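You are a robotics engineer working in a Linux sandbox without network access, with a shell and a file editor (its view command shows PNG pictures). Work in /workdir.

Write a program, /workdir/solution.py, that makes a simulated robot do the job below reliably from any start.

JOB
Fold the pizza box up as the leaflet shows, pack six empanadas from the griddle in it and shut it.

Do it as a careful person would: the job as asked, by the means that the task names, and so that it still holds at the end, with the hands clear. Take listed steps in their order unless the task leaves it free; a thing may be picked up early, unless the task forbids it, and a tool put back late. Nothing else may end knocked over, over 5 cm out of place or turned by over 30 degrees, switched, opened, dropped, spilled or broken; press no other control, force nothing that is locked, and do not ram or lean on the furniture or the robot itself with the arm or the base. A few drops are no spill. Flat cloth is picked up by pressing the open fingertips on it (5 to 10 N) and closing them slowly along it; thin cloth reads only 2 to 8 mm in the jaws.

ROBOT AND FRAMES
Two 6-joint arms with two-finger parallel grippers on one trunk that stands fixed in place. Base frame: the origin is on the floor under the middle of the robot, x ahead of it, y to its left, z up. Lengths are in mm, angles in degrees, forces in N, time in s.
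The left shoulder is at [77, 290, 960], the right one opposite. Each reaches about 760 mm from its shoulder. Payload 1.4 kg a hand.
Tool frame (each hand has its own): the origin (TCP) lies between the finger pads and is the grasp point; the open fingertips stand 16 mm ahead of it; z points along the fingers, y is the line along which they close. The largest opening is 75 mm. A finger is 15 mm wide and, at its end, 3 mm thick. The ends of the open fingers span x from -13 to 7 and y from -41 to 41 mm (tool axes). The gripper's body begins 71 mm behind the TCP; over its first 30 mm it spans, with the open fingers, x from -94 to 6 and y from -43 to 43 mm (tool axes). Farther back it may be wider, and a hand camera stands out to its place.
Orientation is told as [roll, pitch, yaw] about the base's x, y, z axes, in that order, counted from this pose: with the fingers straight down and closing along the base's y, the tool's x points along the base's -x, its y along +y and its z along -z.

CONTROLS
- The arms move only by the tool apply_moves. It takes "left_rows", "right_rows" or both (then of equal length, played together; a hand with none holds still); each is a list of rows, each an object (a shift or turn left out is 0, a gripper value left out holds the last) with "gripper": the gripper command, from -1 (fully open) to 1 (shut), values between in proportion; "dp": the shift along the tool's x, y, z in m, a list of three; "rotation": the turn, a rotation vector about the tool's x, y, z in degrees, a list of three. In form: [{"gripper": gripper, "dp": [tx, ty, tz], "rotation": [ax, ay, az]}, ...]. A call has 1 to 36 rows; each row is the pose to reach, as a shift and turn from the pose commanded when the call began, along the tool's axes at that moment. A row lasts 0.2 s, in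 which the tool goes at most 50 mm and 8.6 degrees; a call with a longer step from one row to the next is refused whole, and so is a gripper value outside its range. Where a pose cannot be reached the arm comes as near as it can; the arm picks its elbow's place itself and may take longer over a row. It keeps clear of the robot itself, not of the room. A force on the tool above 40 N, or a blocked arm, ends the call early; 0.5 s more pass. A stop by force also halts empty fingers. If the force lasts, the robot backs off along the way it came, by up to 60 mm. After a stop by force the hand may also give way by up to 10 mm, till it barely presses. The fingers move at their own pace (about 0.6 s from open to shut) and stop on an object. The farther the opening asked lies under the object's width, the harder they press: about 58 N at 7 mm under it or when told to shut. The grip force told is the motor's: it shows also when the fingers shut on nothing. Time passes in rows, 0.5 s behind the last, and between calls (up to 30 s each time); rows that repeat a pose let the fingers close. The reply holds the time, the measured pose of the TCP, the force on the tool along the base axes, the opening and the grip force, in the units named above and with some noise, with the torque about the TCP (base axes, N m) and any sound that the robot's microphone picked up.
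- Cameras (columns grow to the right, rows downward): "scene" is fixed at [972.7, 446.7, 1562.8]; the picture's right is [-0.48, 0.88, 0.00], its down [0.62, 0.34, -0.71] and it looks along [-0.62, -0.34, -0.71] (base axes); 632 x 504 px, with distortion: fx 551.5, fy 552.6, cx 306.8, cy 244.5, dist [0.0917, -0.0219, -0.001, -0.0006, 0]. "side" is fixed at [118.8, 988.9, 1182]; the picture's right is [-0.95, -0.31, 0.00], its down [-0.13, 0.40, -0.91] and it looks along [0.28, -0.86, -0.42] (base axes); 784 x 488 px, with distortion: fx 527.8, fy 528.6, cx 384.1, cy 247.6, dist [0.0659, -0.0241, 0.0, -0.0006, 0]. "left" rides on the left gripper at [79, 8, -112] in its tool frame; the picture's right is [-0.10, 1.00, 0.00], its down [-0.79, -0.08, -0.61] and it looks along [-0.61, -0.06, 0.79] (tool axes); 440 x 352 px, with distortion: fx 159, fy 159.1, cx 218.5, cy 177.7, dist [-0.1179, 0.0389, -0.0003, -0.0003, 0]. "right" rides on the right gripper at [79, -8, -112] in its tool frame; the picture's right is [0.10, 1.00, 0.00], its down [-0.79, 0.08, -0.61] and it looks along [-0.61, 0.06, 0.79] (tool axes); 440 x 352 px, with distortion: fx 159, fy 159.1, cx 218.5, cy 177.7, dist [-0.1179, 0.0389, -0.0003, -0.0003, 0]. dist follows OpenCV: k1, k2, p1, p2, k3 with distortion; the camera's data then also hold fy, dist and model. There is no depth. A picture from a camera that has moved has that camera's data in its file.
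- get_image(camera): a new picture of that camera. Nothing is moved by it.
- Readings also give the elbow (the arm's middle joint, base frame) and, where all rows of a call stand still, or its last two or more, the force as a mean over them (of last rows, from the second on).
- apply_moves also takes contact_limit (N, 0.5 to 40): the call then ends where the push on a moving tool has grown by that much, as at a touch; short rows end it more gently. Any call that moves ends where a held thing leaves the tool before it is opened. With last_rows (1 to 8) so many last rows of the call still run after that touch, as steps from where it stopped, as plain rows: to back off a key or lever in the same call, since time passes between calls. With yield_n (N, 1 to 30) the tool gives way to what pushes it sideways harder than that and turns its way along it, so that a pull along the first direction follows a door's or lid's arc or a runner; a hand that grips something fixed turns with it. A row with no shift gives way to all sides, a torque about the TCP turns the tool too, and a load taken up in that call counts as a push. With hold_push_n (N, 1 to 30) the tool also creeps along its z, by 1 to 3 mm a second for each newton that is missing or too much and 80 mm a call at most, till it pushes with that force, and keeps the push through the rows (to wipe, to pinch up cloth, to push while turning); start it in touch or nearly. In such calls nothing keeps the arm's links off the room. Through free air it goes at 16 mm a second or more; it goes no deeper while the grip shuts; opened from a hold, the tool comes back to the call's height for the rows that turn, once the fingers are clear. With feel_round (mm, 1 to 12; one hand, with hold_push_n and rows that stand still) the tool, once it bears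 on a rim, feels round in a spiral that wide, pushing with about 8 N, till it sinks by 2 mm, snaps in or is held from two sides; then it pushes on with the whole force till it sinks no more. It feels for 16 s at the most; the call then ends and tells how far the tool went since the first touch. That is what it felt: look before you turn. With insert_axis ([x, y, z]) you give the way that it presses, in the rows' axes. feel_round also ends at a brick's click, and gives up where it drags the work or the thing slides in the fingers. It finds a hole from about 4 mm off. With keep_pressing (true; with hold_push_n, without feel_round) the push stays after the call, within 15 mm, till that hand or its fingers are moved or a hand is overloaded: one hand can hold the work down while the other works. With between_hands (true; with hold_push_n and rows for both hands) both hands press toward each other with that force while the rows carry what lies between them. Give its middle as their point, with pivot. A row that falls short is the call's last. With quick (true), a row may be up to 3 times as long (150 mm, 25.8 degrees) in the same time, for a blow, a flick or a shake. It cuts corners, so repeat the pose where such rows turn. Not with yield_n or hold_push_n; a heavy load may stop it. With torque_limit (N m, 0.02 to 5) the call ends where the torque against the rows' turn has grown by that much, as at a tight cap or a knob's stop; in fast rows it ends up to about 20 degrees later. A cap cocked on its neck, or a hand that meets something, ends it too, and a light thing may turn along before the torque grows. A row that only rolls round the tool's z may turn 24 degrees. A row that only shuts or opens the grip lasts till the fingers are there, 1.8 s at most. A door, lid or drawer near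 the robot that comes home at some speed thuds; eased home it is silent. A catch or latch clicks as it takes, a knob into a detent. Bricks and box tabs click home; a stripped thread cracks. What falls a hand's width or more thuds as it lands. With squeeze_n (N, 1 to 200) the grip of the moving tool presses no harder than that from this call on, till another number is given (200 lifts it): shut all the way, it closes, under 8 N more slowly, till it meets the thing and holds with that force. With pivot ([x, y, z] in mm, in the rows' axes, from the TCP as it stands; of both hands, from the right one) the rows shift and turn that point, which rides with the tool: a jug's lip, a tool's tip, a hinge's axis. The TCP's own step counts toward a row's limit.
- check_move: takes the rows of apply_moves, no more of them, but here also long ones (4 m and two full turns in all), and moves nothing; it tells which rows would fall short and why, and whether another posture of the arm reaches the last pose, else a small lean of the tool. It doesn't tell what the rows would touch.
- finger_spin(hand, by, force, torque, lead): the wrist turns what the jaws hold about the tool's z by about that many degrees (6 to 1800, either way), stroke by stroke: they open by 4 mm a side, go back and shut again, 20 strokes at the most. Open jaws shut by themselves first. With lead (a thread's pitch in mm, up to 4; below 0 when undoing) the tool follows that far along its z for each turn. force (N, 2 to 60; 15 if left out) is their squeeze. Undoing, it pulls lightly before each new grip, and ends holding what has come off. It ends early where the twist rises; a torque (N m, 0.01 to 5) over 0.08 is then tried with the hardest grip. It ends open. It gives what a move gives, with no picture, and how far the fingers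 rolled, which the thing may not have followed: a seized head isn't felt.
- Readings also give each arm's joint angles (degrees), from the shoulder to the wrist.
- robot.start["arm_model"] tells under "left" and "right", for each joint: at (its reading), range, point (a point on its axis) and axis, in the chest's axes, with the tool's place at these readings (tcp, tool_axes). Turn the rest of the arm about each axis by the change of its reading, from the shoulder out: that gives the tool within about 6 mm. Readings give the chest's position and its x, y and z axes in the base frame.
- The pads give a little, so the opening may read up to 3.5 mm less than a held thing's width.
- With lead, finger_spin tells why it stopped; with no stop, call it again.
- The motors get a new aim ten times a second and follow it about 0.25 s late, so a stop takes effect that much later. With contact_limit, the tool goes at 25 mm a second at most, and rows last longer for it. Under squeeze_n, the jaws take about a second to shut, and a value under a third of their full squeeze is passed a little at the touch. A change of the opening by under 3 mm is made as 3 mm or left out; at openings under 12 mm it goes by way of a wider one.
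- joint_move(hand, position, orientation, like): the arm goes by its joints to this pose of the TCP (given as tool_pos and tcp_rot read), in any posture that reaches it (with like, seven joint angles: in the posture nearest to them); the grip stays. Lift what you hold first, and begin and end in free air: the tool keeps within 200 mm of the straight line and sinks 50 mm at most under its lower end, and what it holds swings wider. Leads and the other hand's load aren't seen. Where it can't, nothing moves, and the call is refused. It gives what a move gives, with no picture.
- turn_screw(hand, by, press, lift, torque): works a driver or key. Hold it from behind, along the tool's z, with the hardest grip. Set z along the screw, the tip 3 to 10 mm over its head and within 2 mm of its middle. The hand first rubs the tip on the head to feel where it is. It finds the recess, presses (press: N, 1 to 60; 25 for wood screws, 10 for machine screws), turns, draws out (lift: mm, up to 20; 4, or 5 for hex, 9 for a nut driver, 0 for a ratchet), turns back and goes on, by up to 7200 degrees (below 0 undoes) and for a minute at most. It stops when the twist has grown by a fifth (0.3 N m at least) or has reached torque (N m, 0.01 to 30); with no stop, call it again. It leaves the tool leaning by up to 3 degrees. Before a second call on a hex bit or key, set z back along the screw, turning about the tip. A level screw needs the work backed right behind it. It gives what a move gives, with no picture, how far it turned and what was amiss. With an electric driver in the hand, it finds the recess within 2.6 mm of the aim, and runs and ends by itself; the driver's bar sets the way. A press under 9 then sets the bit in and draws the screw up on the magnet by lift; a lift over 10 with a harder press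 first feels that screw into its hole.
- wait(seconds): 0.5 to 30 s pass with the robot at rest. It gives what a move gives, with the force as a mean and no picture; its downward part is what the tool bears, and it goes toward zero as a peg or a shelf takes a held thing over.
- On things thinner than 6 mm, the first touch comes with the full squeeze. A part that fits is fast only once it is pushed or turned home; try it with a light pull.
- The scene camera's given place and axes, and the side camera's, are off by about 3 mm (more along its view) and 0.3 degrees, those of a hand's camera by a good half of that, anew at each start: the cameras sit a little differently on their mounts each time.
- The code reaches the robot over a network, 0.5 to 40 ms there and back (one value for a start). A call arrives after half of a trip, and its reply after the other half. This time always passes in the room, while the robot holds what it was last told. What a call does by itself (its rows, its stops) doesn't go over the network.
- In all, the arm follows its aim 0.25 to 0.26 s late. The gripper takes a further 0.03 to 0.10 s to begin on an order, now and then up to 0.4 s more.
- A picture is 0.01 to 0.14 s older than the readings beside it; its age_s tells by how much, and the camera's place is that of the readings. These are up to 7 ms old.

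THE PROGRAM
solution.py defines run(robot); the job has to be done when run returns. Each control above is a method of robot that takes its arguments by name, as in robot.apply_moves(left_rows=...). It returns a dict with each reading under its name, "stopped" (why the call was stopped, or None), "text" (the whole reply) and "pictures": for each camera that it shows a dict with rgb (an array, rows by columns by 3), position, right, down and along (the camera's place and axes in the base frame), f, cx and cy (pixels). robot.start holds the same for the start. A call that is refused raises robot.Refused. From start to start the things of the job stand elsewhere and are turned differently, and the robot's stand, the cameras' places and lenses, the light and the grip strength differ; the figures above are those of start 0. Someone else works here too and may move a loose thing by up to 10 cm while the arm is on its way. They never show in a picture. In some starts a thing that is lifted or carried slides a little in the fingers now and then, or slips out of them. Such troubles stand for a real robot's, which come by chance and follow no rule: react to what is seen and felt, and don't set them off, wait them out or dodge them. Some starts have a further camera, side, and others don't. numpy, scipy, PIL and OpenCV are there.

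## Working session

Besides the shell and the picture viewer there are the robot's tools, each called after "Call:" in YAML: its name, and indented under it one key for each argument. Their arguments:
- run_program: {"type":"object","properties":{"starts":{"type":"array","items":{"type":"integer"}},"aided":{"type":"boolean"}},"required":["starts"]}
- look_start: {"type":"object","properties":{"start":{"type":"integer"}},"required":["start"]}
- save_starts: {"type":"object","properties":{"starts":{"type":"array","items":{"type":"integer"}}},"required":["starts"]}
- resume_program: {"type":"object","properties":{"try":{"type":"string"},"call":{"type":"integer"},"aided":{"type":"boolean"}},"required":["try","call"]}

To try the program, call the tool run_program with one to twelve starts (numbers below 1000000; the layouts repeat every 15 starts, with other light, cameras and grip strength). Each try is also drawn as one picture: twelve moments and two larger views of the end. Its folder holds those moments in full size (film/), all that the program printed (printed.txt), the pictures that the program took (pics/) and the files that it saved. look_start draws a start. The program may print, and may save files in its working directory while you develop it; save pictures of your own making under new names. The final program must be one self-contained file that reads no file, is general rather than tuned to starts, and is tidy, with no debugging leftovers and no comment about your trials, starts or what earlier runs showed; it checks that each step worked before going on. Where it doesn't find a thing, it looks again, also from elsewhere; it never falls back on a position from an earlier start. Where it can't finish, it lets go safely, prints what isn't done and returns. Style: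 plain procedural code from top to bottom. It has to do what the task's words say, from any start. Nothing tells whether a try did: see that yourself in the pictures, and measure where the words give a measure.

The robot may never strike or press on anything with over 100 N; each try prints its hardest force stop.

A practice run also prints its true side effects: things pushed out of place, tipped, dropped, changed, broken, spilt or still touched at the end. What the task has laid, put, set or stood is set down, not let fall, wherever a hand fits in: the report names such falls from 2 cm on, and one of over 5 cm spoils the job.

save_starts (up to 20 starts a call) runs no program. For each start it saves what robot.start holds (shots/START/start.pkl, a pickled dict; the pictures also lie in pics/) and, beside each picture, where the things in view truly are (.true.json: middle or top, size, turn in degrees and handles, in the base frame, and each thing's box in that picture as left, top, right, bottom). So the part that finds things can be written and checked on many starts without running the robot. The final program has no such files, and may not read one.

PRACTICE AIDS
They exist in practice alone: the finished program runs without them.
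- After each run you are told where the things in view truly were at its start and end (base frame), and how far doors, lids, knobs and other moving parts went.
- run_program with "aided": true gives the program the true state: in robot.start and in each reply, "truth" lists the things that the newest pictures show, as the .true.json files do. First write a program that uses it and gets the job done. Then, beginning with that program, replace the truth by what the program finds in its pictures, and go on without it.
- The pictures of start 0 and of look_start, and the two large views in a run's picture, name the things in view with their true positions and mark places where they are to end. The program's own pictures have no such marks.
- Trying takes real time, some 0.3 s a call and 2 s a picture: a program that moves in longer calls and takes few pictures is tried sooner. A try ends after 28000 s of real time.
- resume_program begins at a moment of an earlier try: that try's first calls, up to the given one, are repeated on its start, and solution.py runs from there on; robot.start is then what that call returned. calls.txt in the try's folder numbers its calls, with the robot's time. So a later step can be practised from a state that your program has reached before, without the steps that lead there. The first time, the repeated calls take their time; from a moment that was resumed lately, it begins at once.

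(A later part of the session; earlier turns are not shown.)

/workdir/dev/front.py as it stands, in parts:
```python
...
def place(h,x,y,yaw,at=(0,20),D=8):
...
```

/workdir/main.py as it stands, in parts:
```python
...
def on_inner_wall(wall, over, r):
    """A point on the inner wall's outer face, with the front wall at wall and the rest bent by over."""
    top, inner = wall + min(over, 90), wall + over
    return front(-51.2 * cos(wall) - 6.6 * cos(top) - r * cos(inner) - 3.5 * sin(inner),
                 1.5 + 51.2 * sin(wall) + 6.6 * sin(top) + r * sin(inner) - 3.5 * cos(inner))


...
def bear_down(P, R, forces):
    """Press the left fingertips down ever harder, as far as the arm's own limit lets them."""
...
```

View /workdir/runs/117_start41/film.png

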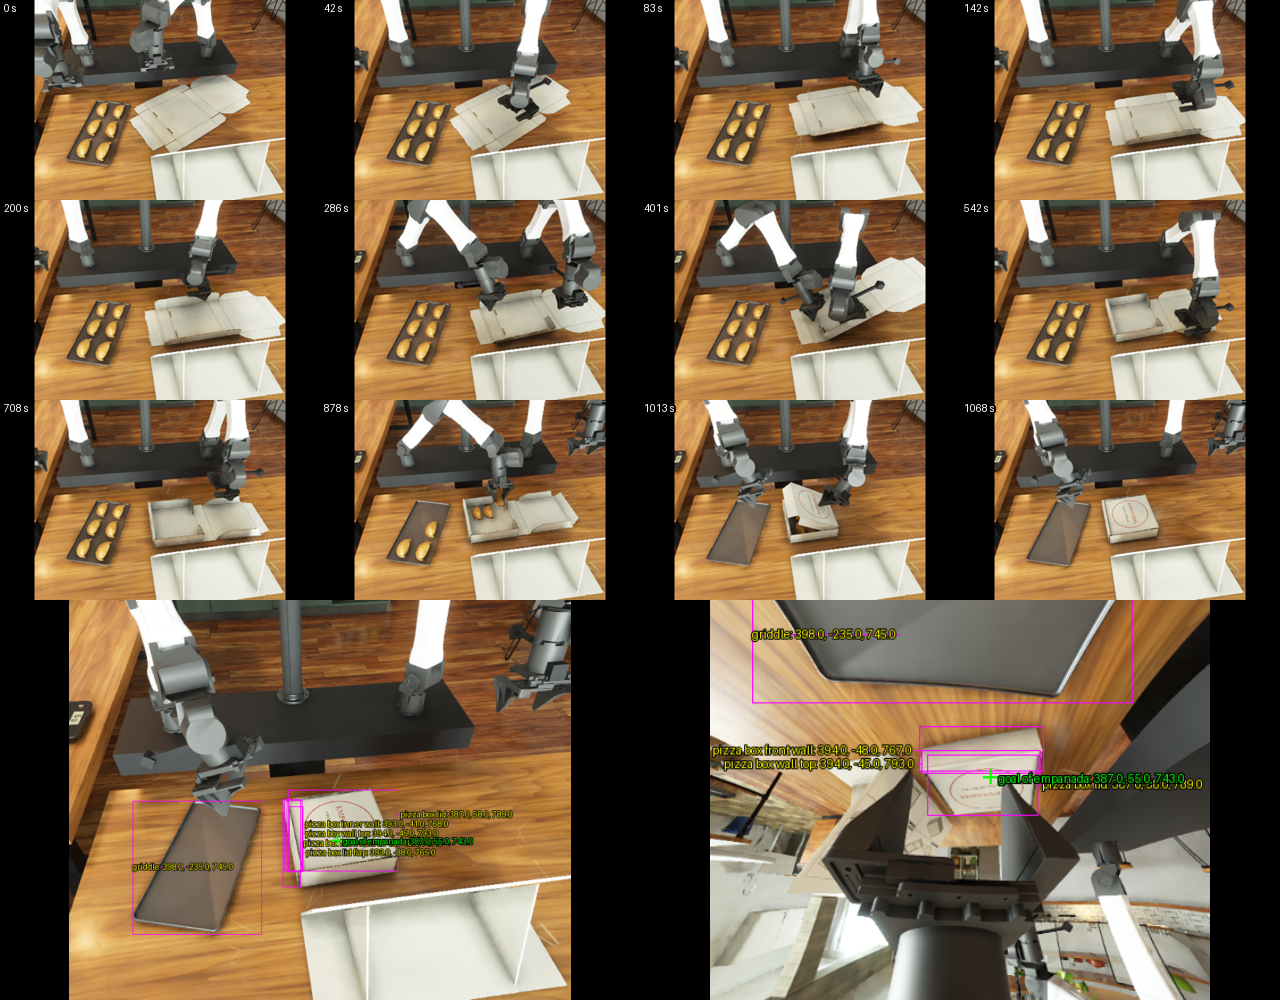

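```bash
cd /workdir && cp main.py dev/good_117.py
cat src/f_front.py
```

```text
# ---------------------------------------------------------------- the ears

FINGERS = np.array([[x, y * np.interp(s, [0, 16, 71], [3, 7, 22]) * (1 if x > 0 else .6), -s]
                    for s in np.linspace(0, 66, 23) for y in (-1, 1)
                    for x in (6, np.interp(s, [0, 16, 44, 66], [-6, -20, -50, -94]))])


def hold(hand, u, v, lean, heading, force, w=0):
    """Press the card onto the table at this spot. Returns the way that lets go again."""
    R = leaning(hand, (u, v, 3), lean, heading)
    P = vec(u, v, 3 + 6 * abs(R[2, 0]) + (w / 2 + 1) * abs(R[2, 1]))
    travel(hand, at((u, v, 95), R, w), squeeze_n=200)
    move(hand, *landing(at(P - 2 * UP, R, w)), *[at(P - 2 * UP, R, w, push=share * force * DOWN) for share in (.25, .6, 1)])
    return [at(P, R, w), at((u, v, 95), R, w)]


def sweep_ear(hand, side, end, R, top):
    """Push an ear round with the shut fingers, from outside the box to far inside."""
    wall, fold = (angle(SIDE_NAME[side] + part) for part in (' side', EAR_NAME[end]))
    up, inward, along = vec(side * cos(wall), 0, sin(wall)), vec(-side * sin(wall), 0, cos(wall)), vec(0, end, 0)

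    def behind(t, gap, force=0):
        ear, outer = cos(t) * along + sin(t) * inward, sin(t) * along - cos(t) * inward
        away, P = unit(outer * [1, 1, 0]), 22 * up + np.interp(t, [40, 110], [46, 38]) * ear
        for s in range(-25, 70):
            high, far, out = np.array([up, ear, outer]) @ (P + s * away + FINGERS @ R.T).T
            if not ((high > 0) & (high < 51) & (far > 0) & (far < 61) & (out < 1.5)).any():
                break
        return at(vec(side * HALF, end * 98.2, 1.5) + P + (s + gap) * away, R, 0, push=-force * outer)

    start, last = behind(fold, 12), behind(65, 8)
    travel(hand, at(start['tip'] + 70 * UP, R, 0), squeeze_n=200)
    move(hand, start)
    move(hand, *[behind(t, np.interp(t, [50, 100], [-7, 0]), 2) for t in np.linspace(fold, top, 18)])
    dwell(3)
    move(hand, *[behind(t, 2) for t in (120, 100, 80)], last, at(last['tip'] + 70 * UP, R, 0))


def fold_ear(hand, side, end, R, top, enough, holding):
    """Fold one ear in while the other hand holds the box down."""
    name, holder, release = SIDE_NAME[side] + EAR_NAME[end], HANDS[hand == 'left'], None
    views = [view_of((side * 88, end * 112, 45), R, 0)]
    for attempt in range(8):
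        look(hand, views, {name: (0, 120)}, 14)
        if angle(name) >= enough - 2 * attempt:
            if release:
                move(holder, *release, step=20)
            return
        try:
            release = release or hold(holder, *holding)
            sweep_ear(hand, side, end, R, min(175, top + 6 * attempt))
        except Trouble:
            back_off()
            release = None
    raise Trouble('the %s does not stay in' % name)


SIDE_NAME, EAR_NAME = {1: 'right', -1: 'left'}, {1: ' back ear', -1: ' front ear'}


def work_place():
    zone = [(135, v) for v in range(-160, 161, 40)] + [(u, -235) for u in (-30, 0, 30)]
    return best_place(vec(394, 207, 6), vec(10, 12, 3), zone)


def to_work_place():
    bring_to(work_place(), (7, 10, 2.5))
    travel('left', at((0, 260, 150), ori(), 0))
    calibrate('right', views_from_front())


def fold_ears():
    travel('right', at((-20, -220, 110), ori(30, 0, -10), 0))
    fold_ear('left', 1, 1, leaning('left', (100, 135, 30), 14, 0), 168, 89, (0, -140, 28, 45, 20))
    fold_ear('left', -1, 1, ori(75), 158, 89, (0, -140, 28, 45, 20))
    travel('right', at((-60, -210, 100), leaning('right', (-60, -185, 3), 25, 90), 0))
    fold_ear('left', 1, -1, leaning('left', (100, -135, 30), 24, -70), 148, 84, (-66, -188, 25, 90, 14))
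    travel('left', at((10, 80, 130), ori(), 75))
    fold_ear('right', -1, -1, leaning('right', (-100, -130, 30), 10, -30), 148, 84, (10, 55, 12, 0, 20, 75))


# ---------------------------------------------------------------- the front wall

FRONT = ['front wall', 'wall top', 'inner wall', 'left front ear', 'right front ear', 'left side', 'right side']
WORK_U = -30  # where along the front wall the right hand works


def front(inward, z, u=WORK_U):
    return vec(u, inward - HALF, z)


def facing(roll):
    return ori(0, roll, -33)


def toward(fold):
    """The direction in which a front panel at this fold is pushed on."""
    return vec(0, sin(fold), cos(fold))


def on_inner_wall(wall, over, r):
    """A point on the inner wall's outer face, with the front wall at wall and the rest bent by over."""
    top, inner = wall + min(over, 90), wall + over
    return front(-51.2 * cos(wall) - 6.6 * cos(top) - r * cos(inner) - 3.5 * sin(inner),
                 1.5 + 51.2 * sin(wall) + 6.6 * sin(top) + r * sin(inner) - 3.5 * cos(inner))


def nudge_left_side():
    """Push the left side in, so that it stands as upright as its crease lets it."""
    f = SIDES[-1]
    R = rolled(f, 0)
    travel('left', at(spot(f, 30, 90), R, 0))
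    move('left', at(spot(f, 30, 35), R, 0), at(on_flap(f, 102, 36) + 3 * f['out'], R, 0, push=-2 * f['out']),
         at(spot(f, 30, 35), R, 0), at(spot(f, 30, 100), R, 0), step=10)


SIDE_GRIP, ACROSS_SIDE = vec(HALF, 72, 20), ry(-1) @ ori(-90)


def grip_side():
    travel('left', at((0, 90, 125), ori(-30), 30))
    travel('left', at(SIDE_GRIP + 75 * UP, ACROSS_SIDE, 50), squeeze_n=25)
    move('left', at(SIDE_GRIP, ACROSS_SIDE, 50), *[at(SIDE_GRIP, ACROSS_SIDE, 3, ask=0)] * 5)
    if not in_jaws('left'):
        raise Trouble('the side wall is not in the jaws')


def crease_front():
    """The right hand holds the front wall down while the left tips the box up by its right side."""
    release = hold('right', -10, -127, 36, 50, 16)
    nudge_left_side()
    grip_side()
    hinge = vec(0, -HALF, 1.5)
    ways = [at(hinge + rx(t) @ (SIDE_GRIP - hinge), ry(-t / 6) @ rx(.8 * t) @ ACROSS_SIDE, 3, ask=0, push=min(3, t / 4) * UP)
            for t in np.linspace(0, 30, 9)]
    move('left', *ways, carry_on=lambda: in_jaws('left'))
    dwell(4)
    ways = [dict(way, push=0 * UP) for way in ways]
    move('left', *ways[:2:-1], carry_on=lambda: in_jaws('left'))
    move('right', *release, step=20)
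    move('left', *ways[2::-1], carry_on=lambda: in_jaws('left'))


def pin_box():
    """Press the gripped side down, so that the box stays put. Returns the way that lets go again."""
    P, R = SIDE_GRIP, ACROSS_SIDE
    move('left', at(P, R, 3, ask=0, push=10 * DOWN), at(P, ry(-3) @ R, 3, ask=0, push=20 * DOWN), squeeze_n=200)
    if not in_jaws('left'):
        raise Trouble('the side wall slipped from the jaws')
    return [at(P, R, 3, ask=0), *[at(P, R, 40)] * 3, at(P + 90 * UP, R, 40)]


def raise_front():
    """Get a finger under the front and stand it up."""
    fold, R, low = np.clip(angle('front wall'), 8, 20), facing(45), 6
    believe(CREASE['front wall'], 50, 10)

    def under(t):
        return front(-108 * cos(t) + 7.7, max(low, 108 * sin(t) - 12.7))

    travel('right', at(front(-128, 70), R, 0), squeeze_n=60)
    move('right', at(front(-128, low + 2), R, 0), at(under(fold), R, 0), step=12)
    move('right', *[at(under(t), R, 0, push=toward(t) * min(3, (t - fold) / 4)) for t in np.linspace(fold, 45, 6)], step=8)
    S['lag'] = np.zeros(6)
    for wall, w in ((58, 0), (72, 0), (88, 15)):
        press_on('right', at(on_inner_wall(wall, 10, 38), R, w, 1, push=3 * toward(wall + 10)), step=8)


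def astride(w, z, roll, down, inward=5):
    """The inner fingertip at height z, the other finger against the outside of the front wall."""
    return at(front(w * cos(roll) - 2.5, z), facing(roll), w, 1, push=down * DOWN, other=(0, inward, 0))


def pinch_front():
    """Take the level inner wall down and against the front wall. False if it catches on the way."""
    move('right', astride(50, 49, 15, 7, 2), astride(46, 43, 0, 8, 4), step=6, turn=4)
    if tip_of('right', 1)[2] > 48:
        return False
    for w, z, down in ((39, 36, 8), (33, 30, 9), (29, 24, 10)):
        move('right', astride(w, z, -3, down), step=6)
    for down in (13, 17, 21, 24):
        move('right', astride(29, 6, -3, down), step=6)
        if tip_of('right', 1)[2] < 10:
            break
    move('right', astride(29, 6, -3, 3), *[dict(astride(10, 6, 0, 0, 3), ask=0)] * 6, squeeze_n=200, step=8)
    return opening('right') < 12


def roll_front():
    """Bend the upper part of the front over the ears and down inside. The right hand keeps it pinched."""
    for over, roll, w in ((30, 45, 35), (50, 42, 53), (70, 36, 60), (90, 30, 60)):
        press_on('right', at(on_inner_wall(90, over, 41), facing(roll), w, 1, push=5 * toward(90 + over)), step=8)
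    if tip_of('right', 1)[2] > 70 or not pinch_front():
        raise Trouble('the inner wall did not go down')
    p, R = read_pose('right')
    take_aim('right', p + 3 * DOWN, R)
    believe([CREASE[name] for name in FRONT], (90, 65, 115, 90, 90, 89, 89), (1, 7, 7, 1, 1, 1, 1))


def bear_down(P, R, forces):
    """Press the left fingertips down ever harder, as far as the arm's own limit lets them."""
    grip = S['aim']['right']
    try:
        move('left', *[at(P, R, 0, push=force * DOWN) for force in forces])
    except Trouble:
        take_aim('right', *grip)
        take_aim('left', *aim_at('left', at(P, R, 0, push=12 * DOWN), 0)[:2])


def seat_tabs():
    """The right hand's jaws guide the inner wall, by one gap after another, while the left presses on its top."""
    A = rx(-8) @ ry(5) @ ori(70)
    travel('left', at((70, 0, 130), A, 0), squeeze_n=200)
    for inward in (7, 10, 4, 7):
        look('left', [at(front(inward, 100, 84), A, 0)], reach=14)
        move('left', *landing(at(front(inward, 57, 84), A, 0, push=3 * DOWN)))
        P = vec(*tip_of('left')[:2], 55)
        for gap in (10.3, 9.5, 11.1, 8.8, 12, 20):
            set_jaws('right', 20)
            set_jaws('right', gap)
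            bear_down(P, A, (6, 10, 14, 18, 22, 24, 24, 24))
            if S['clicks'] >= 2:
                set_jaws('right', 26)
                bear_down(P, A, np.linspace(24, 33, 20))
                move('left', at(P, A, 0), at(P + 30 * UP, A, 0), at((70, 20, 130), A, 0), step=25)
                move('right', at(tip_of('right') + 90 * UP, facing(0), 30), step=15)
                return
            move('left', at(P, A, 0, push=DOWN))
        set_jaws('right', 0)
        move('left', at(P + 40 * UP, A, 0), step=15)
    raise Trouble('the tabs did not click home')


def fold_front():
    """Crease the front wall, stand it up, roll its upper part over the ears and press the tabs home."""
    bent = angle('front wall') > 30
    S['clicks'] *= bent
    S['unsure'] = carried_by('front wall') if bent else []
    travel('right', at((-20, -200, 110 + 30 * bent), ori(30, 0, -20), 0))
    travel('left', at((0, 100, 120), ori(-45), 0))
    look('left', [at((0, 150, 115), ori(-90), 0)], reach=14)
    bring_to(work_place(), (20, 25, 7))
    if angle('front wall') < 6:
        crease_front()
    else:
        grip_side()
    release = pin_box()
    if not bent:
        look('right', [at(front(-70, 105), facing(20), 0)], {'front wall': (0, 25)}, 10)
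        if angle('front wall') < 6:
            raise Trouble('the front wall lies flat')
    raise_front()
    roll_front()
    S['unsure'] = []
    move('left', *release)
    seat_tabs()
    S['locked'] = FRONT
    believe([CREASE[name] for name in FRONT], 90, 1)
    park('right')
```

```bash
cd /workdir && for s in 2 12 3 5 6 8 24 28 15 16 22; do echo "--- $s"; awk '/== seat_tabs/{f=1} /MARK fold_front/{f=0} f' runs/112_start$s/log.txt | grep -E "bear_down|click" | cut -c1-150 | tail -3; awk '/MARK fold_front/{f=1} f' runs/112_start$s/log.txt | grep -oE "WT=[0-9]+" | tr '\n' ' '; echo; done; cat src/i_lid.py
```

```text
--- 2
314 seat_tabs/bear_down:1295 l[81,-91,49] F[-3,0,-22] w0/42 LS=89 WT=76 IW=104 RS=89
318 seat_tabs/bear_down:1295 l[81,-91,49] F[1,-1,-22] w0/42 LS=89 WT=80 IW=99 RS=89 heard: click, click
320 seat_tabs/bear_down:1295 l[79,-91,47] F[0,0,-24] w0/42 

--- 12
316 seat_tabs/bear_down:1295 l[83,-90,49] F[3,-1,-22] w0/44 WT=82 IW=99 LS=89 RS=89 heard: click, click
318 seat_tabs/bear_down:1295 l[83,-89,48] F[2,-1,-24] w0/44 IW=97

--- 3
321 seat_tabs/bear_down:1295 l[81,-91,49] F[0,0,-22] w0/45 WT=80 IW=101 LS=89 RS=89 heard: click, click
323 seat_tabs/bear_down:1295 l[79,-91,46] F[1,0,-27] w0/45 WT=84 IW=95

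--- 5
296 seat_tabs/bear_down:1295 l[86,-91,52] F[2,0,-23] w0/39 LS=89 WT=80 IW=100 RS=89 heard: click, click
298 seat_tabs/bear_down:1295 l[86,-90,52] F[1,0,-25] w0/40 WT=82 IW=97

--- 6
282 seat_tabs/bear_down:1295 l[83,-94,53] F[3,0,-24] w0/42 box=(400,205,742,4,0) LS=89 WT=81 IW=100 RS=89 heard: click, click
284 seat_tabs/bear_down:1295 l[82,-93,51] F[4,-1,-26] w0/42 WT=85 IW=94

--- 8
266 bear_down/take_aim:603 box=(379,206,742,9,0) WT=72 IW=108
267 seat_tabs/bear_down:1295 l[82,-91,51] F[0,0,-23] w0/43 LS=89 WT=80 IW=100 RS=89 heard: click, click
269 seat_tabs/bear_down:1295 l[78,-90,45] F[3,-1,-28] w0/44 WT=91 IW=88

--- 24
271 bear_down/take_aim:603 
272 seat_tabs/bear_down:1295 l[83,-91,51] F[-4,1,-23] w0/44 box=(391,212,742,4,0) LS=89 WT=80 IW=100 RS=89 heard: click, click
274 seat_tabs/bear_down:1295 l[82,-90,49] F[-3,1,-25] w0/45 WT=87 IW=92

--- 28
299 seat_tabs/bear_down:1295 l[84,-91,53] F[2,-1,-24] w0/40 LS=89 WT=80 IW=100 RS=89 heard: click, click
301 seat_tabs/bear_down:1295 l[82,-90,52] F[8,-2,-25] w0/40 WT=83 IW=96
WT=83 
--- 15
323 seat_tabs/bear_down:1295 l[86,-89,51] F[3,0,-23] w0/42 box=(383,211,742,0,0) WT=80 IW=100 LS=89 RS=89 heard: click, click
325 seat_tabs/bear_down:1295 l[85,-89,51] F[2,0,-24] w0/42 WT=81 IW=98

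--- 16
351 bear_down/take_aim:603 box=(396,211,742,3,0) WT=81 RS=88
352 seat_tabs/bear_down:1295 l[66,-64,7] F[-2,2,-11] w0/43 RS=89
354 seat_tabs/bear_down:1295 l[64,-62,3] F[7,0,-13] w0/44 

--- 22
287 seat_tabs/bear_down:1295 l[81,-90,54] F[5,-1,-24] w0/42 
291 seat_tabs/bear_down:1295 l[81,-90,53] F[-3,1,-24] w0/41 WT=80 IW=100 LS=89 RS=89 heard: click, click
293 seat_tabs/bear_down:1295 l[80,-90,51] F[2,0,-25] w0/41 WT=90 IW=89



# ---------------------------------------------------------------- shutting the lid

def on_lid(wall, bend, s, off=0, u=5):
    """The point s along the lid and off its outer face, with the back wall and the lid's crease at these folds."""
    t = wall + bend
    return vec(u, HALF + WALL * cos(wall) + s * cos(t) + off * sin(t), 1.5 + WALL * sin(wall) + s * sin(t) - off * cos(t))


def lid_lies_flat():
    travel('left', at((20, 300, 250), ori(0, 0, -5), 75))
    shots, x, cov = [snap(name) for name in ['left'] + S['fixed']], S['x'].copy(), S['cov'].copy()
    believe(CREASE['lid'], 0, 1)
    if search_crease(shots, 'back wall', 0, 40, carried_by('lid')) > 25 and angle('back wall') < 11:
        return True
    S['x'], S['cov'] = x, cov
    return False


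def stop_front():
    """Stand the shut right hand before the front wall, so that the box can't slide that way."""
    R = ori(0, 30, -25)
    travel('right', at((0, -140, 110), R, 0), squeeze_n=200)
    move('right', at((0, -120, 26), R, 0), at((0, -105, 26), R, 0), step=12)


def lift_lid():
    """Raise the lid by its flap till the back wall's crease has given. Let go, it rests clear of the table."""
    look('left', [at((20, 330, 130), ori(), 75)], {'back wall': (0, 12), 'lid flap': (40, 100)}, 14)
    fold, rest = angle('lid flap'), angle('back wall')

    def gripping(t, w=3, ask=0, load=0):
        push = 1.2 * toward(-t) - min(1, t / 15) * toward(90 - t)
        P = on_lid(.85 * t, .15 * t, LID_LENGTH, u=10) + 20 * toward(90 - t - fold)
        ways = [at(P, ori(0, min(fold - 90 + t, 42) - less, -24 - t / 10), w, ask=ask, push=load * push)
                for less in range(0, 21, 2)]
        return next((way for way in ways if reaches('left', way)), ways[-1])

    start, folds = gripping(rest, 40, 40), np.linspace(rest, 85, 13)
    travel('left', dict(start, tip=start['tip'] - 70 * start['R'][:, 2]), squeeze_n=25)
    move('left', start, *[gripping(rest)] * 5, step=20)
    if not in_jaws('left'):
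        raise Trouble('the lid flap is not in the jaws')
    move('left', *[gripping(t, load=1) for t in folds[1:]], step=15, carry_on=lambda: in_jaws('left'))
    dwell(5)
    move('left', *[gripping(t) for t in folds[11:4:-1]], step=20)
    end = gripping(folds[5], 50, 50)
    move('left', *[end] * 3, dict(end, tip=end['tip'] - 50 * end['R'][:, 2]),
         at(end['tip'] + (0, 20, 100), ori(0, -20, -20), 50), step=20)


def swing_lid():
    """Get under the lid's edge with the shut left hand, swing it over and hold it ajar."""
    def leaned(lean):
        return ori(0, -lean, -12 - .4 * lean)

    def under_edge(wall, bend, lean, depth, force=0):
        R = leaned(lean)
        return at(on_lid(wall, bend, 193, 2) + depth * R[:, 2] + 4 * R[:, 1], R, 0, push=force * toward(-wall - bend))

    def on_face(wall, bend, s, R, force):
        return at(on_lid(wall, bend, s, 3), R, 0, push=force * toward(-wall - bend))

    start = under_edge(14, 0, 55, 30)
    travel('left', dict(start, tip=start['tip'] + (0, 75, 160)), squeeze_n=200)
    move('left', dict(start, tip=start['tip'] + (0, 60, 0)), dict(start, tip=start['tip'] + (0, 10, 0)))
    move('left', under_edge(25, 5, 55, 35, 1.5), under_edge(45, 10, 48, 45, 1.5), on_face(65, 14, 140, leaned(35), 1.5),
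         on_face(82, 18, 140, leaned(20), 1.5), on_face(90, 25, 140, leaned(8), 1.5), step=12)
    move('left', on_face(90, 38, 125, ori(0, -8, -15), 1.8), on_face(90, 48, 100, ori(0, -20, -15), 2.2), step=10)
    move('right', at((0, -150, 45), ori(0, 25, -25), 0), at((0, -190, 150), ori(0, 20, -25), 75))
    move('left', on_face(90, 60, 70, ori(0, -40, -15), 3), step=10)
    believe([CREASE['back wall'], CREASE['lid']], (90, 59), (2, 4))


FRONT_VIEWS = [at((20, -190, 150), ori(0, 25, -20), 75), at((0, -210, 170), ori(70, 0, -25), 75)]


def on_lid_top(ajar, s, roll, push=(0, 0, 0), off=2):
    return at(on_lid(90, 90 - ajar, s, off, 0), ori(0, roll, -20), 75, 1, push=push)


def fold_flap_in(farther):
    """One right fingertip keeps the lid down while the other takes the flap in behind the front wall."""
    S['lag'], force = np.zeros(6), 3.5
    for ajar, v, z, share in ((24, -104, 100, .4), (21, -90, 91, .8), (18, -84, 81, 1), (14, -84, 69, 1),
                              (10, -85, 60, .9), (5, -89, 58, .4)):
        R = ori(0, atan(WALL + 5 + (HALF - v - 74) * sin(ajar) / cos(ajar) - z, 74), -20)
        for _ in range(4):
            way = at((0, v + farther, z), R, 75, -1, push=share * vec(0, force, -2), other=DOWN)
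            if press_on('right', way, .6, step=6)[1] > -2 or share < 1:
                break
            force += .8
    return tip_of('right', 1)[2] < 77


def tuck():
    """The right hand takes the lid over from the left, which then backs the box, and presses it home."""
    travel('right', on_lid_top(30, 160, -5, off=65), squeeze_n=200)
    move('right', on_lid_top(30, 150, -5, off=40), on_lid_top(30, 150, -3), on_lid_top(26, 150, 0, 1.5 * DOWN), step=12)
    R = ori(0, -15, -12)
    move('left', at(on_lid(90, 60, 70, 20), ori(0, -40, -15), 0), at((0, 135, 70), ori(0, -25, -12), 0),
         at((0, 125, 38), R, 0), at((0, 107, 38), R, 0, push=(0, -2, 0)), step=12)
    for farther in (0, 3, 6):
        if fold_flap_in(farther):
            move('right', on_lid_top(5, 150, 3, (0, -1.5, -2)), step=8)
            move('right', on_lid_top(3, 165, 0, (0, -1, -3)), on_lid_top(0, 170, 0, 8 * DOWN), step=6)
            dwell(5)
            break
        move('right', on_lid_top(16, 130, 5), on_lid_top(26, 150, 0), step=8)
    move('left', at((0, 140, 38), R, 0), at((0, 180, 150), R, 0))
    P = tip_of('right', 1)
    move('right', *[at(P + height * UP, ori(0, 0, -20), 75, 1) for height in (2, 100)], step=12)


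def lid_is_shut():
    """No empanada may show through the opening, and the lid's edges must lie level with the walls."""
    shots = []
    for view in FRONT_VIEWS:
        travel('right', view)
        shots.append(snap('right'))
    c, B = box_frame()
    grid = np.stack(np.meshgrid(*[np.arange(-70, 71, 4)] * 2), -1) @ B[:2, :2].T + c[:2]
    if (from_above(shots[0], 'brown', WALL, grid)[0] > .45).mean() > .1:
        return False
    believe([CREASE['back wall'], CREASE['lid'], CREASE['lid flap']], 90, 1)
    recognise(shots + [snap(name) for name in S['fixed']], {'lid': (72, 95)}, 14)
    return angle('back wall') + angle('lid') > 176


def shut_lid():
    if S['unsure']:
        look('right', FRONT_VIEWS, reach=45)
    S['unsure'] = []
    try:
        flat = lid_lies_flat()
        stop_front()
        if flat:
            lift_lid()
        swing_lid()
        look('right', FRONT_VIEWS, {'lid': (30, 80), 'lid flap': (30, 110)}, 14)
        if angle('lid') < 48:
            raise Trouble('the lid is caught on a side wall')
        tuck()
        park('left')
        dwell(15)
        if not lid_is_shut():
            raise Trouble('the lid does not stay shut')
    except Trouble:
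        S['unsure'] = carried_by('back wall')
        raise
```

```bash
cd /workdir && awk '/== seat_tabs/{f=1} /MARK fold_front/{f=0} f' runs/112_start16/log.txt | grep -v '^\.' | cut -c1-220; grep -n "MOST_LAG\|^SPRING" src/a_model.py; grep -c "bear_down.*stopped" runs/112*/log.txt runs/111*/log.txt | tr '\n' ' '
```

```text
== seat_tabs 
>> look t647/1058 box 394,211,5 err [ 2. -0. -0.]  
342 fold_front/seat_tabs:1307 l[85,-94,57] F[0,0,-3] w0/44 
343 seat_tabs/set_jaws:645 r[-34,-109,9][-34,-87,9] F[-1,-1,-1] w21/2 box=(391,207,742,5,0) FW=89 WT=59 IW=107 RS=88
344 seat_tabs/set_jaws:645 r[-34,-104,9][-34,-94,9] F[0,1,-1] w9/11 box=(395,210,742,3,0) FW=90 WT=63 IW=117
345 seat_tabs/bear_down:1295 l[86,-90,52] F[-16,5,-25] w0/44 box=(396,210,742,3,0) WT=73 IW=106
346 fold_front/seat_tabs:1319 l[85,-93,55] F[-19,5,-3] w0/44 LS=89 WT=82 IW=98 RS=89 heard: click, click
347 seat_tabs/set_jaws:645 r[-34,-107,8][-34,-87,8] F[-2,-3,-1] w20/0 WT=81
348 seat_tabs/set_jaws:645 r[-35,-102,8][-35,-92,8] F[-1,-2,-1] w10/4 box=(396,211,742,3,0) IW=99
349 seat_tabs/bear_down:1295 l[82,-94,56] F[-7,1,-25] w0/44 box=(396,210,742,3,0) WT=82 stopped in row 8 (right hand): the held thing left the tool; the commanded pose is now the measured one
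350 bear_down/take_aim:603 
351 bear_down/take_aim:603 box=(396,211,742,3,0) WT=81 RS=88
352 seat_tabs/bear_down:1295 l[66,-64,7] F[-2,2,-11] w0/43 RS=89
353 seat_tabs/set_jaws:645 r[-34,-110,9][-34,-84,9] F[-2,-3,-1] w26/0 WT=80
354 seat_tabs/bear_down:1295 l[64,-62,3] F[7,0,-13] w0/44 
355 fold_front/seat_tabs:1316 l[72,17,125] F[-3,2,1] w0/44 box=(398,207,742,3,0)
356 fold_front/seat_tabs:1317 r[-35,-114,93][-35,-84,93] F[3,6,3] w30/0 
78:SPRING = np.radians(vec(80, 80, 80, 10, 10, 10))  # N m a degree
79:MOST_LAG = 11  # a joint that lags much more counts as blocked
runs/112_start12/log.txt:0 runs/112_start15/log.txt:0 runs/112_start16/log.txt:1 runs/112_start2/log.txt:0 runs/112_start22/log.txt:1 runs/112_start24/log.txt:2 runs/112_start28/log.txt:0 runs/112_start3/log.txt:0 runs/112_start4/log.txt:0 runs/112_start5/log.txt:0 runs/112_start6/log.txt:0 runs/112_start8/log.txt:1 runs/111_start0/log.txt:1 runs/111_start1/log.txt:0 runs/111_start10/log.txt:0 runs/111_start11/log.txt:0 runs/111_start12/log.txt:0 runs/111_start14/log.txt:0 runs/111_start2/log.txt:1 runs/111_start3/log.txt:0 runs/111_start5/log.txt:0 runs/111_start6/log.txt:0 runs/111_start7/log.txt:1 runs/111_start8/log.txt:0 
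```

```bash
cd /workdir && for s in 2 12 3 5 15 16; do echo "#### $s"; awk '/== roll_front/{f=1} /== seat_tabs|== back_off/{f=0} f' runs/112_start$s/log.txt | grep -v '^\.' | sed 's/fold_front\///; s/roll_front\///; s/stopped in row//; s/(the readings.*//' | cut -c1-150 | head -24; done
```

```text
#### 2
== roll_front 
223 roll_front:1283 r[-32,-100,76][-33,-76,102] F[2,5,-4] w35/0 LFE=92 FW=90 WT=18 IW=14
224 roll_front:1283 r[-34,-102,60][-34,-64,96] F[6,8,-11] w53/0 LFE=91 WT=5 IW=1
225 roll_front:1283 r[-34,-102,59][-35,-55,95] F[12,15,-22] w59/0 FW=91 WT=8
226 roll_front:1283 r[-32,-104,53][-32,-53,82] F[16,15,-31] w59/0 box=(397,205,741,5,0) WT=9
!! roll_front the inner wall did not go down
!! fold_front the inner wall did not go down
== roll_front 
262 roll_front:1283 r[-33,-111,67][-33,-85,91] F[0,5,-4] w35/0 LFE=92 WT=18 IW=12
263 roll_front:1283 r[-34,-110,47][-34,-71,82] F[3,6,-5] w53/0 box=(395,212,741,6,0) LFE=96 WT=39 IW=13
264 roll_front:1283 r[-33,-112,34][-33,-63,68] F[4,7,-7] w60/1 FW=91 WT=41 IW=35
265 roll_front:1283 r[-29,-110,27][-28,-58,56] F[3,4,-7] w60/1 LS=82 FW=90 IW=55
== pinch_front 
266 pinch_front:1267 r[-33,-101,30][-34,-56,30] F[4,12,-3] w46/5 box=(395,212,741,5,0) LS=84 LFE=91 FW=89 WT=38 IW=89
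267 pinch_front:1271 r[-32,-102,31][-32,-62,30] F[17,34,-4] w39/3 box=(395,213,742,5,0) LFE=92 FW=90 WT=33 IW=103  2 (right hand): the held thing left
268 pinch_front/take_aim:603 box=(395,213,741,5,0) LS=85 IW=102
269 pinch_front/take_aim:603 IW=103
270 pinch_front:1271 r[-32,-102,31][-32,-63,30] F[1,9,-6] w39/3 box=(395,213,741,6,0)  1 (right hand): the held thing left the tool; the commanded pos
271 pinch_front/take_aim:603 
272 pinch_front/take_aim:603 
273 pinch_front:1271 r[-34,-100,30][-34,-61,29] F[1,8,-6] w39/2 
274 pinch_front:1271 r[-32,-102,32][-32,-68,30] F[-5,-4,-10] w34/1 box=(395,213,742,5,0) LFE=91 WT=34 IW=107  2 (right hand): the held thing left the 
275 pinch_front/take_aim:603 box=(395,213,741,5,0)
276 pinch_front/take_aim:603 IW=109
#### 12
== roll_front 
254 roll_front:1283 r[-31,-101,77][-32,-77,102] F[3,6,-4] w35/0 LFE=92 FW=90 WT=17 IW=14
255 roll_front:1283 r[-40,-116,35][-39,-75,68] F[0,4,-3] w53/0 LFE=88 FW=67 WT=5 IW=1
256 roll_front:1283 r[-39,-115,35][-38,-66,69] F[8,10,-11] w60/0 FW=69 WT=7 IW=3
257 roll_front:1283 r[-38,-113,35][-38,-61,64] F[10,12,-19] w60/0 FW=74
== pinch_front 
258 pinch_front:1267 r[-40,-101,38][-41,-55,39] F[5,11,-7] w46/1 LFE=92 FW=90 WT=15 IW=11
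259 pinch_front:1271 r[-41,-100,37][-41,-61,36] F[3,10,-9] w39/2 WT=17 IW=12
260 pinch_front:1271 r[-41,-100,37][-42,-66,36] F[0,3,-13] w34/2 
261 pinch_front:1271 r[-41,-100,37][-42,-70,36] F[-1,0,-16] w30/2 box=(398,200,741,4,0) IW=13
262 pinch_front:1273 r[-42,-99,35][-42,-69,35] F[5,10,-25] w30/3 
263 pinch_front:1273 r[-42,-100,35][-43,-70,34] F[2,4,-29] w30/3 
264 pinch_front:1273 r[-45,-103,28][-45,-73,27] F[5,8,-31] w30/3 
265 pinch_front:1273 r[-39,-102,39][-40,-72,37] F[3,6,-37] w30/0   3 (right hand): the arm was blocked; the commanded pose is now the measured one
!! pinch_front  3 (right hand): the arm was blocked; the commanded pose is now the measured one
!! roll_front  3 (right hand): the arm was blocked; the commanded pose is now the measured one
!! fold_front  3 (right hand): the arm was blocked; the commanded pose is now the measured one
== roll_front 
292 roll_front:1283 r[-34,-113,63][-33,-87,87] F[3,7,-4] w35/0 LFE=92 FW=90 WT=18 IW=11
293 roll_front:1283 r[-34,-112,45][-33,-72,79] F[4,7,-5] w53/1 LFE=96 WT=41 IW=13
294 roll_front:1283 r[-34,-112,32][-33,-63,66] F[3,5,-6] w60/1 LFE=98 FW=91 WT=60 IW=18
295 roll_front:1283 r[-28,-108,26][-27,-56,56] F[0,2,-6] w60/1 FW=90 WT=66 IW=27 LS=86
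== pinch_front 
296 pinch_front:1267 r[-30,-100,35][-30,-53,36] F[5,15,-4] w46/1 box=(392,230,741,3,0) LFE=94 WT=67 IW=54 LS=87
#### 3
== roll_front 
255 roll_front:1283 r[-33,-99,77][-33,-75,102] F[1,3,-4] w35/0 LFE=92 WT=19 FW=90 IW=14
256 roll_front:1283 r[-33,-102,61][-34,-63,97] F[6,8,-10] w53/0 LFE=91 WT=6 IW=0
257 roll_front:1283 r[-36,-117,34][-35,-67,67] F[5,7,-13] w60/0 LFE=88 WT=11 FW=65 IW=6
258 roll_front:1283 r[-36,-120,30][-35,-66,58] F[8,10,-19] w60/0 WT=19 FW=60 IW=14
== pinch_front 
259 pinch_front:1267 r[-37,-100,38][-37,-54,39] F[7,15,-6] w46/1 LFE=92 WT=16 FW=90 IW=10 LS=80
260 pinch_front:1271 r[-37,-99,37][-38,-60,36] F[5,14,-8] w39/2 WT=18 IW=12
261 pinch_front:1271 r[-37,-99,37][-38,-65,36] F[-3,-2,-13] w34/2 
262 pinch_front:1271 r[-38,-99,37][-38,-69,36] F[1,3,-15] w30/2 IW=13
263 pinch_front:1273 r[-38,-99,35][-38,-69,34] F[0,1,-25] w30/3 
264 pinch_front:1273 r[-39,-99,34][-39,-69,33] F[2,4,-28] w30/4 
265 pinch_front:1273 r[-41,-102,28][-42,-72,26] F[2,5,-30] w30/3 
266 pinch_front:1273 r[-36,-101,39][-36,-72,38] F[5,9,-36] w30/0   3 (right hand): the arm was blocked; the commanded pose is now the measured one
!! pinch_front  3 (right hand): the arm was blocked; the commanded pose is now the measured one
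!! roll_front  3 (right hand): the arm was blocked; the commanded pose is now the measured one
!! fold_front  3 (right hand): the arm was blocked; the commanded pose is now the measured one
== roll_front 
300 roll_front:1283 r[-34,-111,65][-33,-86,89] F[3,7,-5] w35/0 LFE=92 WT=19 FW=90 IW=10
301 roll_front:1283 r[-34,-111,45][-33,-71,80] F[2,5,-6] w53/0 box=(395,211,741,5,0) LFE=96 WT=42 IW=13
302 roll_front:1283 r[-33,-112,33][-32,-63,68] F[4,7,-7] w60/0 LFE=98 WT=55 FW=91 IW=21
303 roll_front:1283 r[-28,-109,26][-27,-57,56] F[2,4,-7] w60/1 WT=66 FW=90 IW=27 LS=85
== pinch_front 
304 pinch_front:1267 r[-29,-100,36][-29,-53,38] F[6,15,-5] w47/1 LFE=94 WT=67 IW=52 LS=87
#### 5
== roll_front 
241 roll_front:1283 r[-31,-100,77][-32,-76,102] F[2,4,-4] w35/0 LFE=92 FW=90 WT=17 IW=14
242 roll_front:1283 r[-34,-101,61][-35,-63,97] F[7,7,-10] w53/0 LFE=90 WT=4 IW=0
243 roll_front:1283 r[-36,-116,36][-36,-70,74] F[27,33,-9] w60/0 box=(392,205,742,6,0) LFE=88 FW=65 WT=5 IW=2  3 (right hand): the force on the tool p
!! roll_front  3 (right hand): the force on the tool passed its limit at 40 N 
!! fold_front  3 (right hand): the force on the tool passed its limit at 40 N 
== roll_front 
266 roll_front:1283 r[-31,-109,67][-31,-84,92] F[-1,4,-4] w35/0 LFE=92 WT=21 IW=13
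267 roll_front:1283 r[-32,-108,47][-31,-68,83] F[0,3,-4] w53/1 box=(386,218,741,5,0) LFE=96 WT=42
268 roll_front:1283 r[-31,-108,35][-31,-60,70] F[1,3,-5] w60/1 LFE=98 LS=83 WT=59 IW=15
269 roll_front:1283 r[-31,-111,25][-30,-58,54] F[3,4,-6] w60/1 LS=86 WT=67 IW=29
== pinch_front 
270 pinch_front:1267 r[-33,-103,29][-33,-55,30] F[-6,-4,-5] w48/4 LFE=93 LS=87 IW=60
271 pinch_front:1271 r[-32,-103,30][-32,-65,29] F[15,33,-4] w38/4 box=(385,218,742,5,0) IW=71  2 (right hand): the held thing left the tool; the comma
272 pinch_front/take_aim:603 box=(385,218,741,5,0)
273 pinch_front/take_aim:603 
274 pinch_front:1271 r[-35,-102,29][-35,-63,28] F[6,17,-5] w38/4 
275 pinch_front:1271 r[-33,-103,29][-33,-70,27] F[-7,-7,-9] w33/2 box=(384,219,742,5,0) LFE=92 WT=66 IW=80  2 (right hand): the held thing left the to
276 pinch_front/take_aim:603 box=(384,219,741,5,0) IW=79
277 pinch_front/take_aim:603 IW=80
278 pinch_front:1271 r[-35,-101,25][-35,-68,24] F[-4,-2,-8] w33/3 
279 pinch_front:1271 r[-34,-103,17][-34,-76,16] F[-2,0,-8] w28/2 box=(384,219,742,5,0) LS=88 WT=65 IW=93  2 (right hand): the held thing left the tool
280 pinch_front/take_aim:603 box=(384,219,741,5,0)
281 pinch_front/take_aim:603 
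#### 15
== roll_front 
264 roll_front:1283 r[-32,-100,77][-33,-76,102] F[3,6,-5] w35/0 FW=90 WT=19 IW=14 LFE=92
265 roll_front:1283 r[-34,-102,61][-34,-64,97] F[6,11,-12] w53/0 WT=6 IW=0 LFE=91
266 roll_front:1283 r[-36,-117,26][-34,-67,59] F[4,7,-9] w60/0 box=(387,209,742,1,0) FW=71 WT=9 IW=4 LFE=88  4 (right hand): the force on the tool pas
!! roll_front  4 (right hand): the force on the tool passed its limit at 40 N 
!! fold_front  4 (right hand): the force on the tool passed its limit at 40 N 
== roll_front 
296 roll_front:1283 r[-32,-110,67][-32,-85,91] F[0,6,-4] w35/0 FW=90 WT=20 IW=12 LFE=92
297 roll_front:1283 r[-33,-109,46][-32,-69,81] F[0,3,-4] w53/0 box=(383,209,741,1,0) WT=43 IW=13 LFE=96
298 roll_front:1283 r[-32,-111,34][-32,-62,69] F[2,5,-6] w60/1 WT=58 IW=17 LFE=98
299 roll_front:1283 r[-32,-112,24][-32,-59,53] F[4,6,-7] w60/1 WT=66 IW=31 LS=86
== pinch_front 
300 pinch_front:1267 r[-36,-102,29][-36,-56,30] F[4,14,-3] w46/2 FW=89 WT=74 IW=56 LFE=92 LS=88
301 pinch_front:1271 r[-35,-104,30][-35,-66,28] F[5,17,-5] w38/3 box=(382,210,742,1,0) IW=67 LFE=91  2 (right hand): the held thing left the tool; the
302 pinch_front/take_aim:603 box=(382,210,741,1,0)
303 pinch_front/take_aim:603 
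304 pinch_front:1271 r[-37,-102,28][-37,-65,27] F[0,6,-6] w38/4 
305 pinch_front:1271 r[-36,-103,25][-36,-71,23] F[-4,-5,-8] w32/3 box=(382,210,742,1,0) FW=90 IW=76  2 (right hand): the held thing left the tool; the
306 pinch_front/take_aim:603 box=(382,210,741,1,0)
307 pinch_front/take_aim:603 IW=77
308 pinch_front:1271 r[-38,-101,22][-38,-69,20] F[-1,2,-7] w32/3 IW=76
309 pinch_front:1271 r[-38,-102,10][-38,-76,9] F[0,3,-6] w27/3 box=(382,211,742,1,0) WT=75 IW=86 LFE=92  2 (right hand): the held thing left the tool;
310 pinch_front/take_aim:603 box=(382,211,741,1,0) IW=85
311 pinch_front/take_aim:603 box=(381,211,741,1,0) IW=84
#### 16
== roll_front 
275 roll_front:1283 r[-34,-102,74][-34,-78,99] F[4,7,-5] w35/1 LFE=92 FW=90 WT=19 IW=13
276 roll_front:1283 r[-33,-104,55][-33,-65,91] F[7,9,-8] w53/0 LFE=94 WT=35 IW=14
277 roll_front:1283 r[-44,-123,18][-43,-72,50] F[6,8,-7] w60/0 LFE=90 FW=64 WT=20 IW=4
278 roll_front:1283 r[-38,-115,18][-38,-62,46] F[8,7,-8] w60/0 FW=67 WT=29 IW=9
== pinch_front 
279 pinch_front:1267 r[-43,-107,23][-43,-60,23] F[7,17,-3] w46/1 LFE=93 FW=90 WT=30
280 pinch_front:1271 r[-42,-104,23][-44,-64,22] F[7,19,-4] w40/13 box=(394,201,741,4,0) LFE=94 FW=91 WT=34 IW=10
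281 pinch_front:1271 r[-43,-102,25][-46,-64,23] F[-4,0,-9] w38/59 box=(393,203,741,3,0) WT=33 IW=7
282 pinch_front:1271 r[-43,-101,25][-46,-64,24] F[2,9,-12] w38/58 IW=6
283 pinch_front:1273 r[-44,-100,23][-47,-63,22] F[3,11,-21] w38/58 WT=34 IW=5
284 pinch_front:1273 r[-44,-100,22][-48,-63,21] F[2,10,-25] w38/57 FW=90
285 pinch_front:1273 r[-45,-101,21][-49,-64,20] F[5,14,-28] w38/58 
286 pinch_front:1273 r[-47,-104,16][-51,-66,14] F[1,8,-30] w38/58 
287 pinch_front:1276 r[-37,-103,29][-40,-66,30] F[4,7,-9] w37/53 LFE=93 FW=91 WT=28 IW=3
!! roll_front the inner wall did not go down
!! fold_front the inner wall did not go down
== roll_front 
321 roll_front:1283 r[-36,-107,67][-35,-82,91] F[3,5,-4] w35/0 LFE=93 FW=90 WT=29 IW=7 RFE=90
322 roll_front:1283 r[-35,-108,49][-34,-68,84] F[5,6,-6] w53/0 LFE=96 WT=42 IW=12
323 roll_front:1283 r[-34,-109,33][-34,-59,68] F[6,5,-6] w60/1 LFE=98 LS=84 WT=61 IW=15
324 roll_front:1283 r[-32,-113,21][-32,-60,51] F[7,7,-7] w60/1 LS=86 WT=67 IW=34
== pinch_front 
325 pinch_front:1267 r[-40,-103,25][-40,-57,26] F[4,10,-3] w46/1 LFE=93 LS=87 IW=66
```

```bash
cd /workdir && python3 - <<'EOF'
import re,glob
from main import on_inner_wall
print([on_inner_wall(w,10,38)[1:].round() .tolist() for w in (58,72,88)],[on_inner_wall(90,o,41)[1:].round().tolist() for o in (30,50,70,90)])
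for f in sorted(glob.glob('runs/11[12]*/log.txt')):
    out=[];st={}
    for l in open(f):
        for k,v in re.findall(r'\b(FW|WT|IW)=(-?\d+)',l): st[k]=v
        m=re.match(r'\d+ fold_front/(raise_front|roll_front):(\d+) r(\[[^\]]*\])(\[[^\]]*\])? F(\[[^\]]*\])',l)
        if l.startswith('== raise_front'): out.append([])
        if m and out:
            p=eval(m[4] or m[3]); F=eval(m[5]); out[-1].append('%d,%d F%d,%d %s/%s/%s'%(p[1],p[2],F[1],F[2],st.get('FW'),st.get('WT',0),st.get('IW',0)))
    for o in out: print(f[5:16],' | '.join(o[2:8]))
EOF
```

```text
[[-149.0, 85.0], [-127.0, 94.0], [-101.0, 97.0]] [[-81.0, 96.0], [-67.0, 86.0], [-58.0, 72.0], [-54.0, 56.0]]
111_start0/ -146,88 F3,5 57/8/7 | -126,97 F3,1 70/8/7 | -98,104 F5,-2 88/7/6 | -84,92 F10,-4 90/17/13 | -69,82 F7,-5 90/41/13 | -62,69 F9,-7 90/43/34
111_start1/ -146,87 F3,3 57/8/7 | -126,96 F4,2 70/8/7 | -98,102 F5,-1 88/8/7 | -82,93 F5,-3 90/19/13 | -69,85 F6,-6 90/37/13 | -61,77 F9,-10 90/48/16
111_start10 -146,89 F3,2 57/8/7 | -124,98 F5,0 72/8/7 | -99,100 F6,-1 88/7/6 | -82,93 F6,-3 90/20/13 | -70,86 F8,-7 90/37/13 | -60,75 F6,-10 90/48/21
111_start11 -145,89 F4,2 58/8/7 | -125,97 F4,0 72/8/7 | -98,102 F5,-2 89/7/6 | -80,94 F5,-4 90/21/13 | -70,86 F8,-7 90/37/13 | -61,77 F10,-11 90/47/20
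111_start12 -147,86 F4,4 56/8/7 | -126,94 F5,3 70/8/7 | -97,103 F5,-1 88/8/7 | -82,93 F6,-3 90/17/13 | -68,85 F6,-6 90/37/13 | -60,75 F8,-9 90/48/18
111_start14 -146,88 F3,4 57/8/7 | -125,96 F3,2 70/8/7 | -98,101 F4,-1 88/8/7 | -82,93 F6,-3 90/19/13 | -69,84 F6,-5 90/39/13 | -61,71 F7,-7 90/48/26
111_start2/ -146,88 F3,3 56/8/7 | -126,96 F4,1 70/8/7 | -97,102 F4,-1 88/8/7 | -82,93 F6,-3 90/17/13 | -69,84 F7,-5 90/38/13 | -60,71 F8,-7 91/46/27
111_start3/ -144,90 F3,3 58/8/7 | -125,98 F4,0 70/8/7 | -97,100 F3,-1 88/8/7 | -88,88 F9,-3 90/14/12 | -73,79 F8,-5 90/40/13 | -63,66 F6,-6 91/60/19
111_start5/ -133,101 F0,2 None/0/0 | -120,103 F1,0 None/0/0 | -101,95 F2,-1 None/0/0 | -84,83 F3,-1 None/0/0 | -79,65 F2,-1 None/0/0 | -77,50 F5,-2 None/0/0
111_start6/ -148,86 F4,5 56/8/7 | -127,96 F4,2 70/8/7 | -99,103 F6,-3 88/7/6 | -80,99 F8,-6 90/18/13 | -67,91 F11,-10 91/35/12 | -60,85 F14,-19 90/43/13
111_start7/ -146,87 F2,5 57/8/7 | -127,95 F4,4 70/8/7 | -98,102 F4,-1 89/7/6 | -85,92 F8,-4 90/18/13 | -70,82 F8,-5 90/42/13 | -62,68 F8,-6 91/44/38
112_start12 -145,87 F1,2 58/8/7 | -125,95 F3,2 71/8/7 | -98,102 F4,-1 88/7/6 | -77,102 F6,-4 90/17/14 | -75,68 F4,-3 67/5/1 | -66,69 F10,-11 69/7/3
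112_start12 -137,97 F2,3 67/6/1 | -123,101 F6,1 75/7/2 | -102,95 F5,-1 87/8/3 | -87,87 F7,-4 90/18/11 | -72,79 F7,-5 90/41/13 | -63,66 F5,-6 91/60/18
112_start15 -145,89 F2,2 58/8/7 | -125,98 F6,0 71/8/7 | -98,102 F6,-2 88/8/7 | -76,102 F6,-5 90/19/14 | -64,97 F11,-12 90/6/0 | -67,59 F7,-9 71/9/4
112_start15 -138,96 F2,4 68/6/1 | -124,99 F3,2 76/7/2 | -100,97 F4,-1 89/9/3 | -85,91 F6,-4 90/20/12 | -69,81 F3,-4 90/43/13 | -62,69 F5,-6 90/58/17
112_start16 -148,87 F4,3 56/8/7 | -126,96 F5,2 71/8/7 | -97,103 F5,-3 88/7/6 | -78,99 F7,-5 90/19/13 | -65,91 F9,-8 90/35/14 | -72,50 F8,-7 64/20/4
112_start16 -138,96 F4,3 62/17/1 | -123,99 F3,0 71/18/1 | -99,100 F3,-2 84/21/3 | -82,91 F5,-4 90/29/7 | -68,84 F6,-6 90/42/12 | -59,68 F5,-6 90/61/15
112_start2/ -145,88 F3,3 57/8/7 | -126,96 F4,1 70/8/7 | -98,102 F4,-1 88/8/7 | -76,102 F5,-4 90/18/14 | -64,96 F8,-11 90/5/1 | -55,95 F15,-22 91/8/1
112_start2/ -138,94 F0,4 68/5/1 | -124,98 F2,2 76/5/2 | -99,100 F3,0 90/7/3 | -85,91 F5,-4 90/18/12 | -71,82 F6,-5 90/39/13 | -63,68 F7,-7 91/41/35
112_start22 -145,89 F2,5 57/8/7 | -125,97 F2,1 71/8/7 | -98,102 F5,-1 88/7/6 | -81,93 F6,-3 90/20/13 | -67,84 F7,-4 90/40/13 | -59,69 F5,-6 90/58/17
112_start24 -146,88 F3,4 57/8/7 | -126,96 F4,2 71/8/7 | -99,101 F6,0 88/7/6 | -82,93 F6,-4 90/18/13 | -67,84 F4,-4 90/40/14 | -59,70 F5,-5 90/57/17
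112_start28 -146,90 F4,3 56/8/7 | -126,97 F4,1 70/8/7 | -98,102 F6,-2 88/7/7 | -83,92 F7,-4 90/18/13 | -68,82 F6,-5 90/41/13 | -59,68 F5,-6 90/62/14
112_start3/ -145,87 F2,4 56/8/7 | -126,96 F4,2 70/8/7 | -98,102 F5,0 87/8/6 | -75,102 F3,-4 90/19/14 | -63,97 F8,-10 90/6/0 | -67,67 F7,-13 65/11/6
112_start3/ -138,97 F2,1 66/7/1 | -123,101 F5,0 74/8/2 | -101,95 F4,-1 88/9/3 | -86,89 F7,-5 90/19/10 | -71,80 F5,-6 90/42/13 | -63,68 F7,-7 91/55/21
112_start5/ -145,88 F2,3 57/8/7 | -125,96 F2,2 70/8/7 | -98,102 F4,0 87/8/7 | -76,102 F4,-4 90/17/14 | -63,97 F7,-10 90/4/0 | -70,74 F33,-9 65/5/2
112_start5/ -140,95 F4,3 68/5/2 | -122,100 F3,-1 78/6/2 | -101,97 F3,-1 90/7/4 | -84,92 F4,-4 90/21/13 | -68,83 F3,-4 90/42/13 | -60,70 F3,-5 90/59/15
112_start6/ -147,87 F3,3 56/8/7 | -126,95 F4,3 71/8/6 | -99,101 F6,0 88/7/6 | -79,98 F8,-4 90/19/13 | -65,89 F6,-5 90/38/14 | -56,74 F5,-7 90/56/15
112_start8/ -146,86 F2,4 56/8/7 | -126,95 F2,3 69/8/7 | -99,101 F4,-1 86/8/7 | -82,93 F6,-4 90/16/13 | -67,84 F5,-5 90/37/13 | -58,71 F4,-6 90/57/15
```

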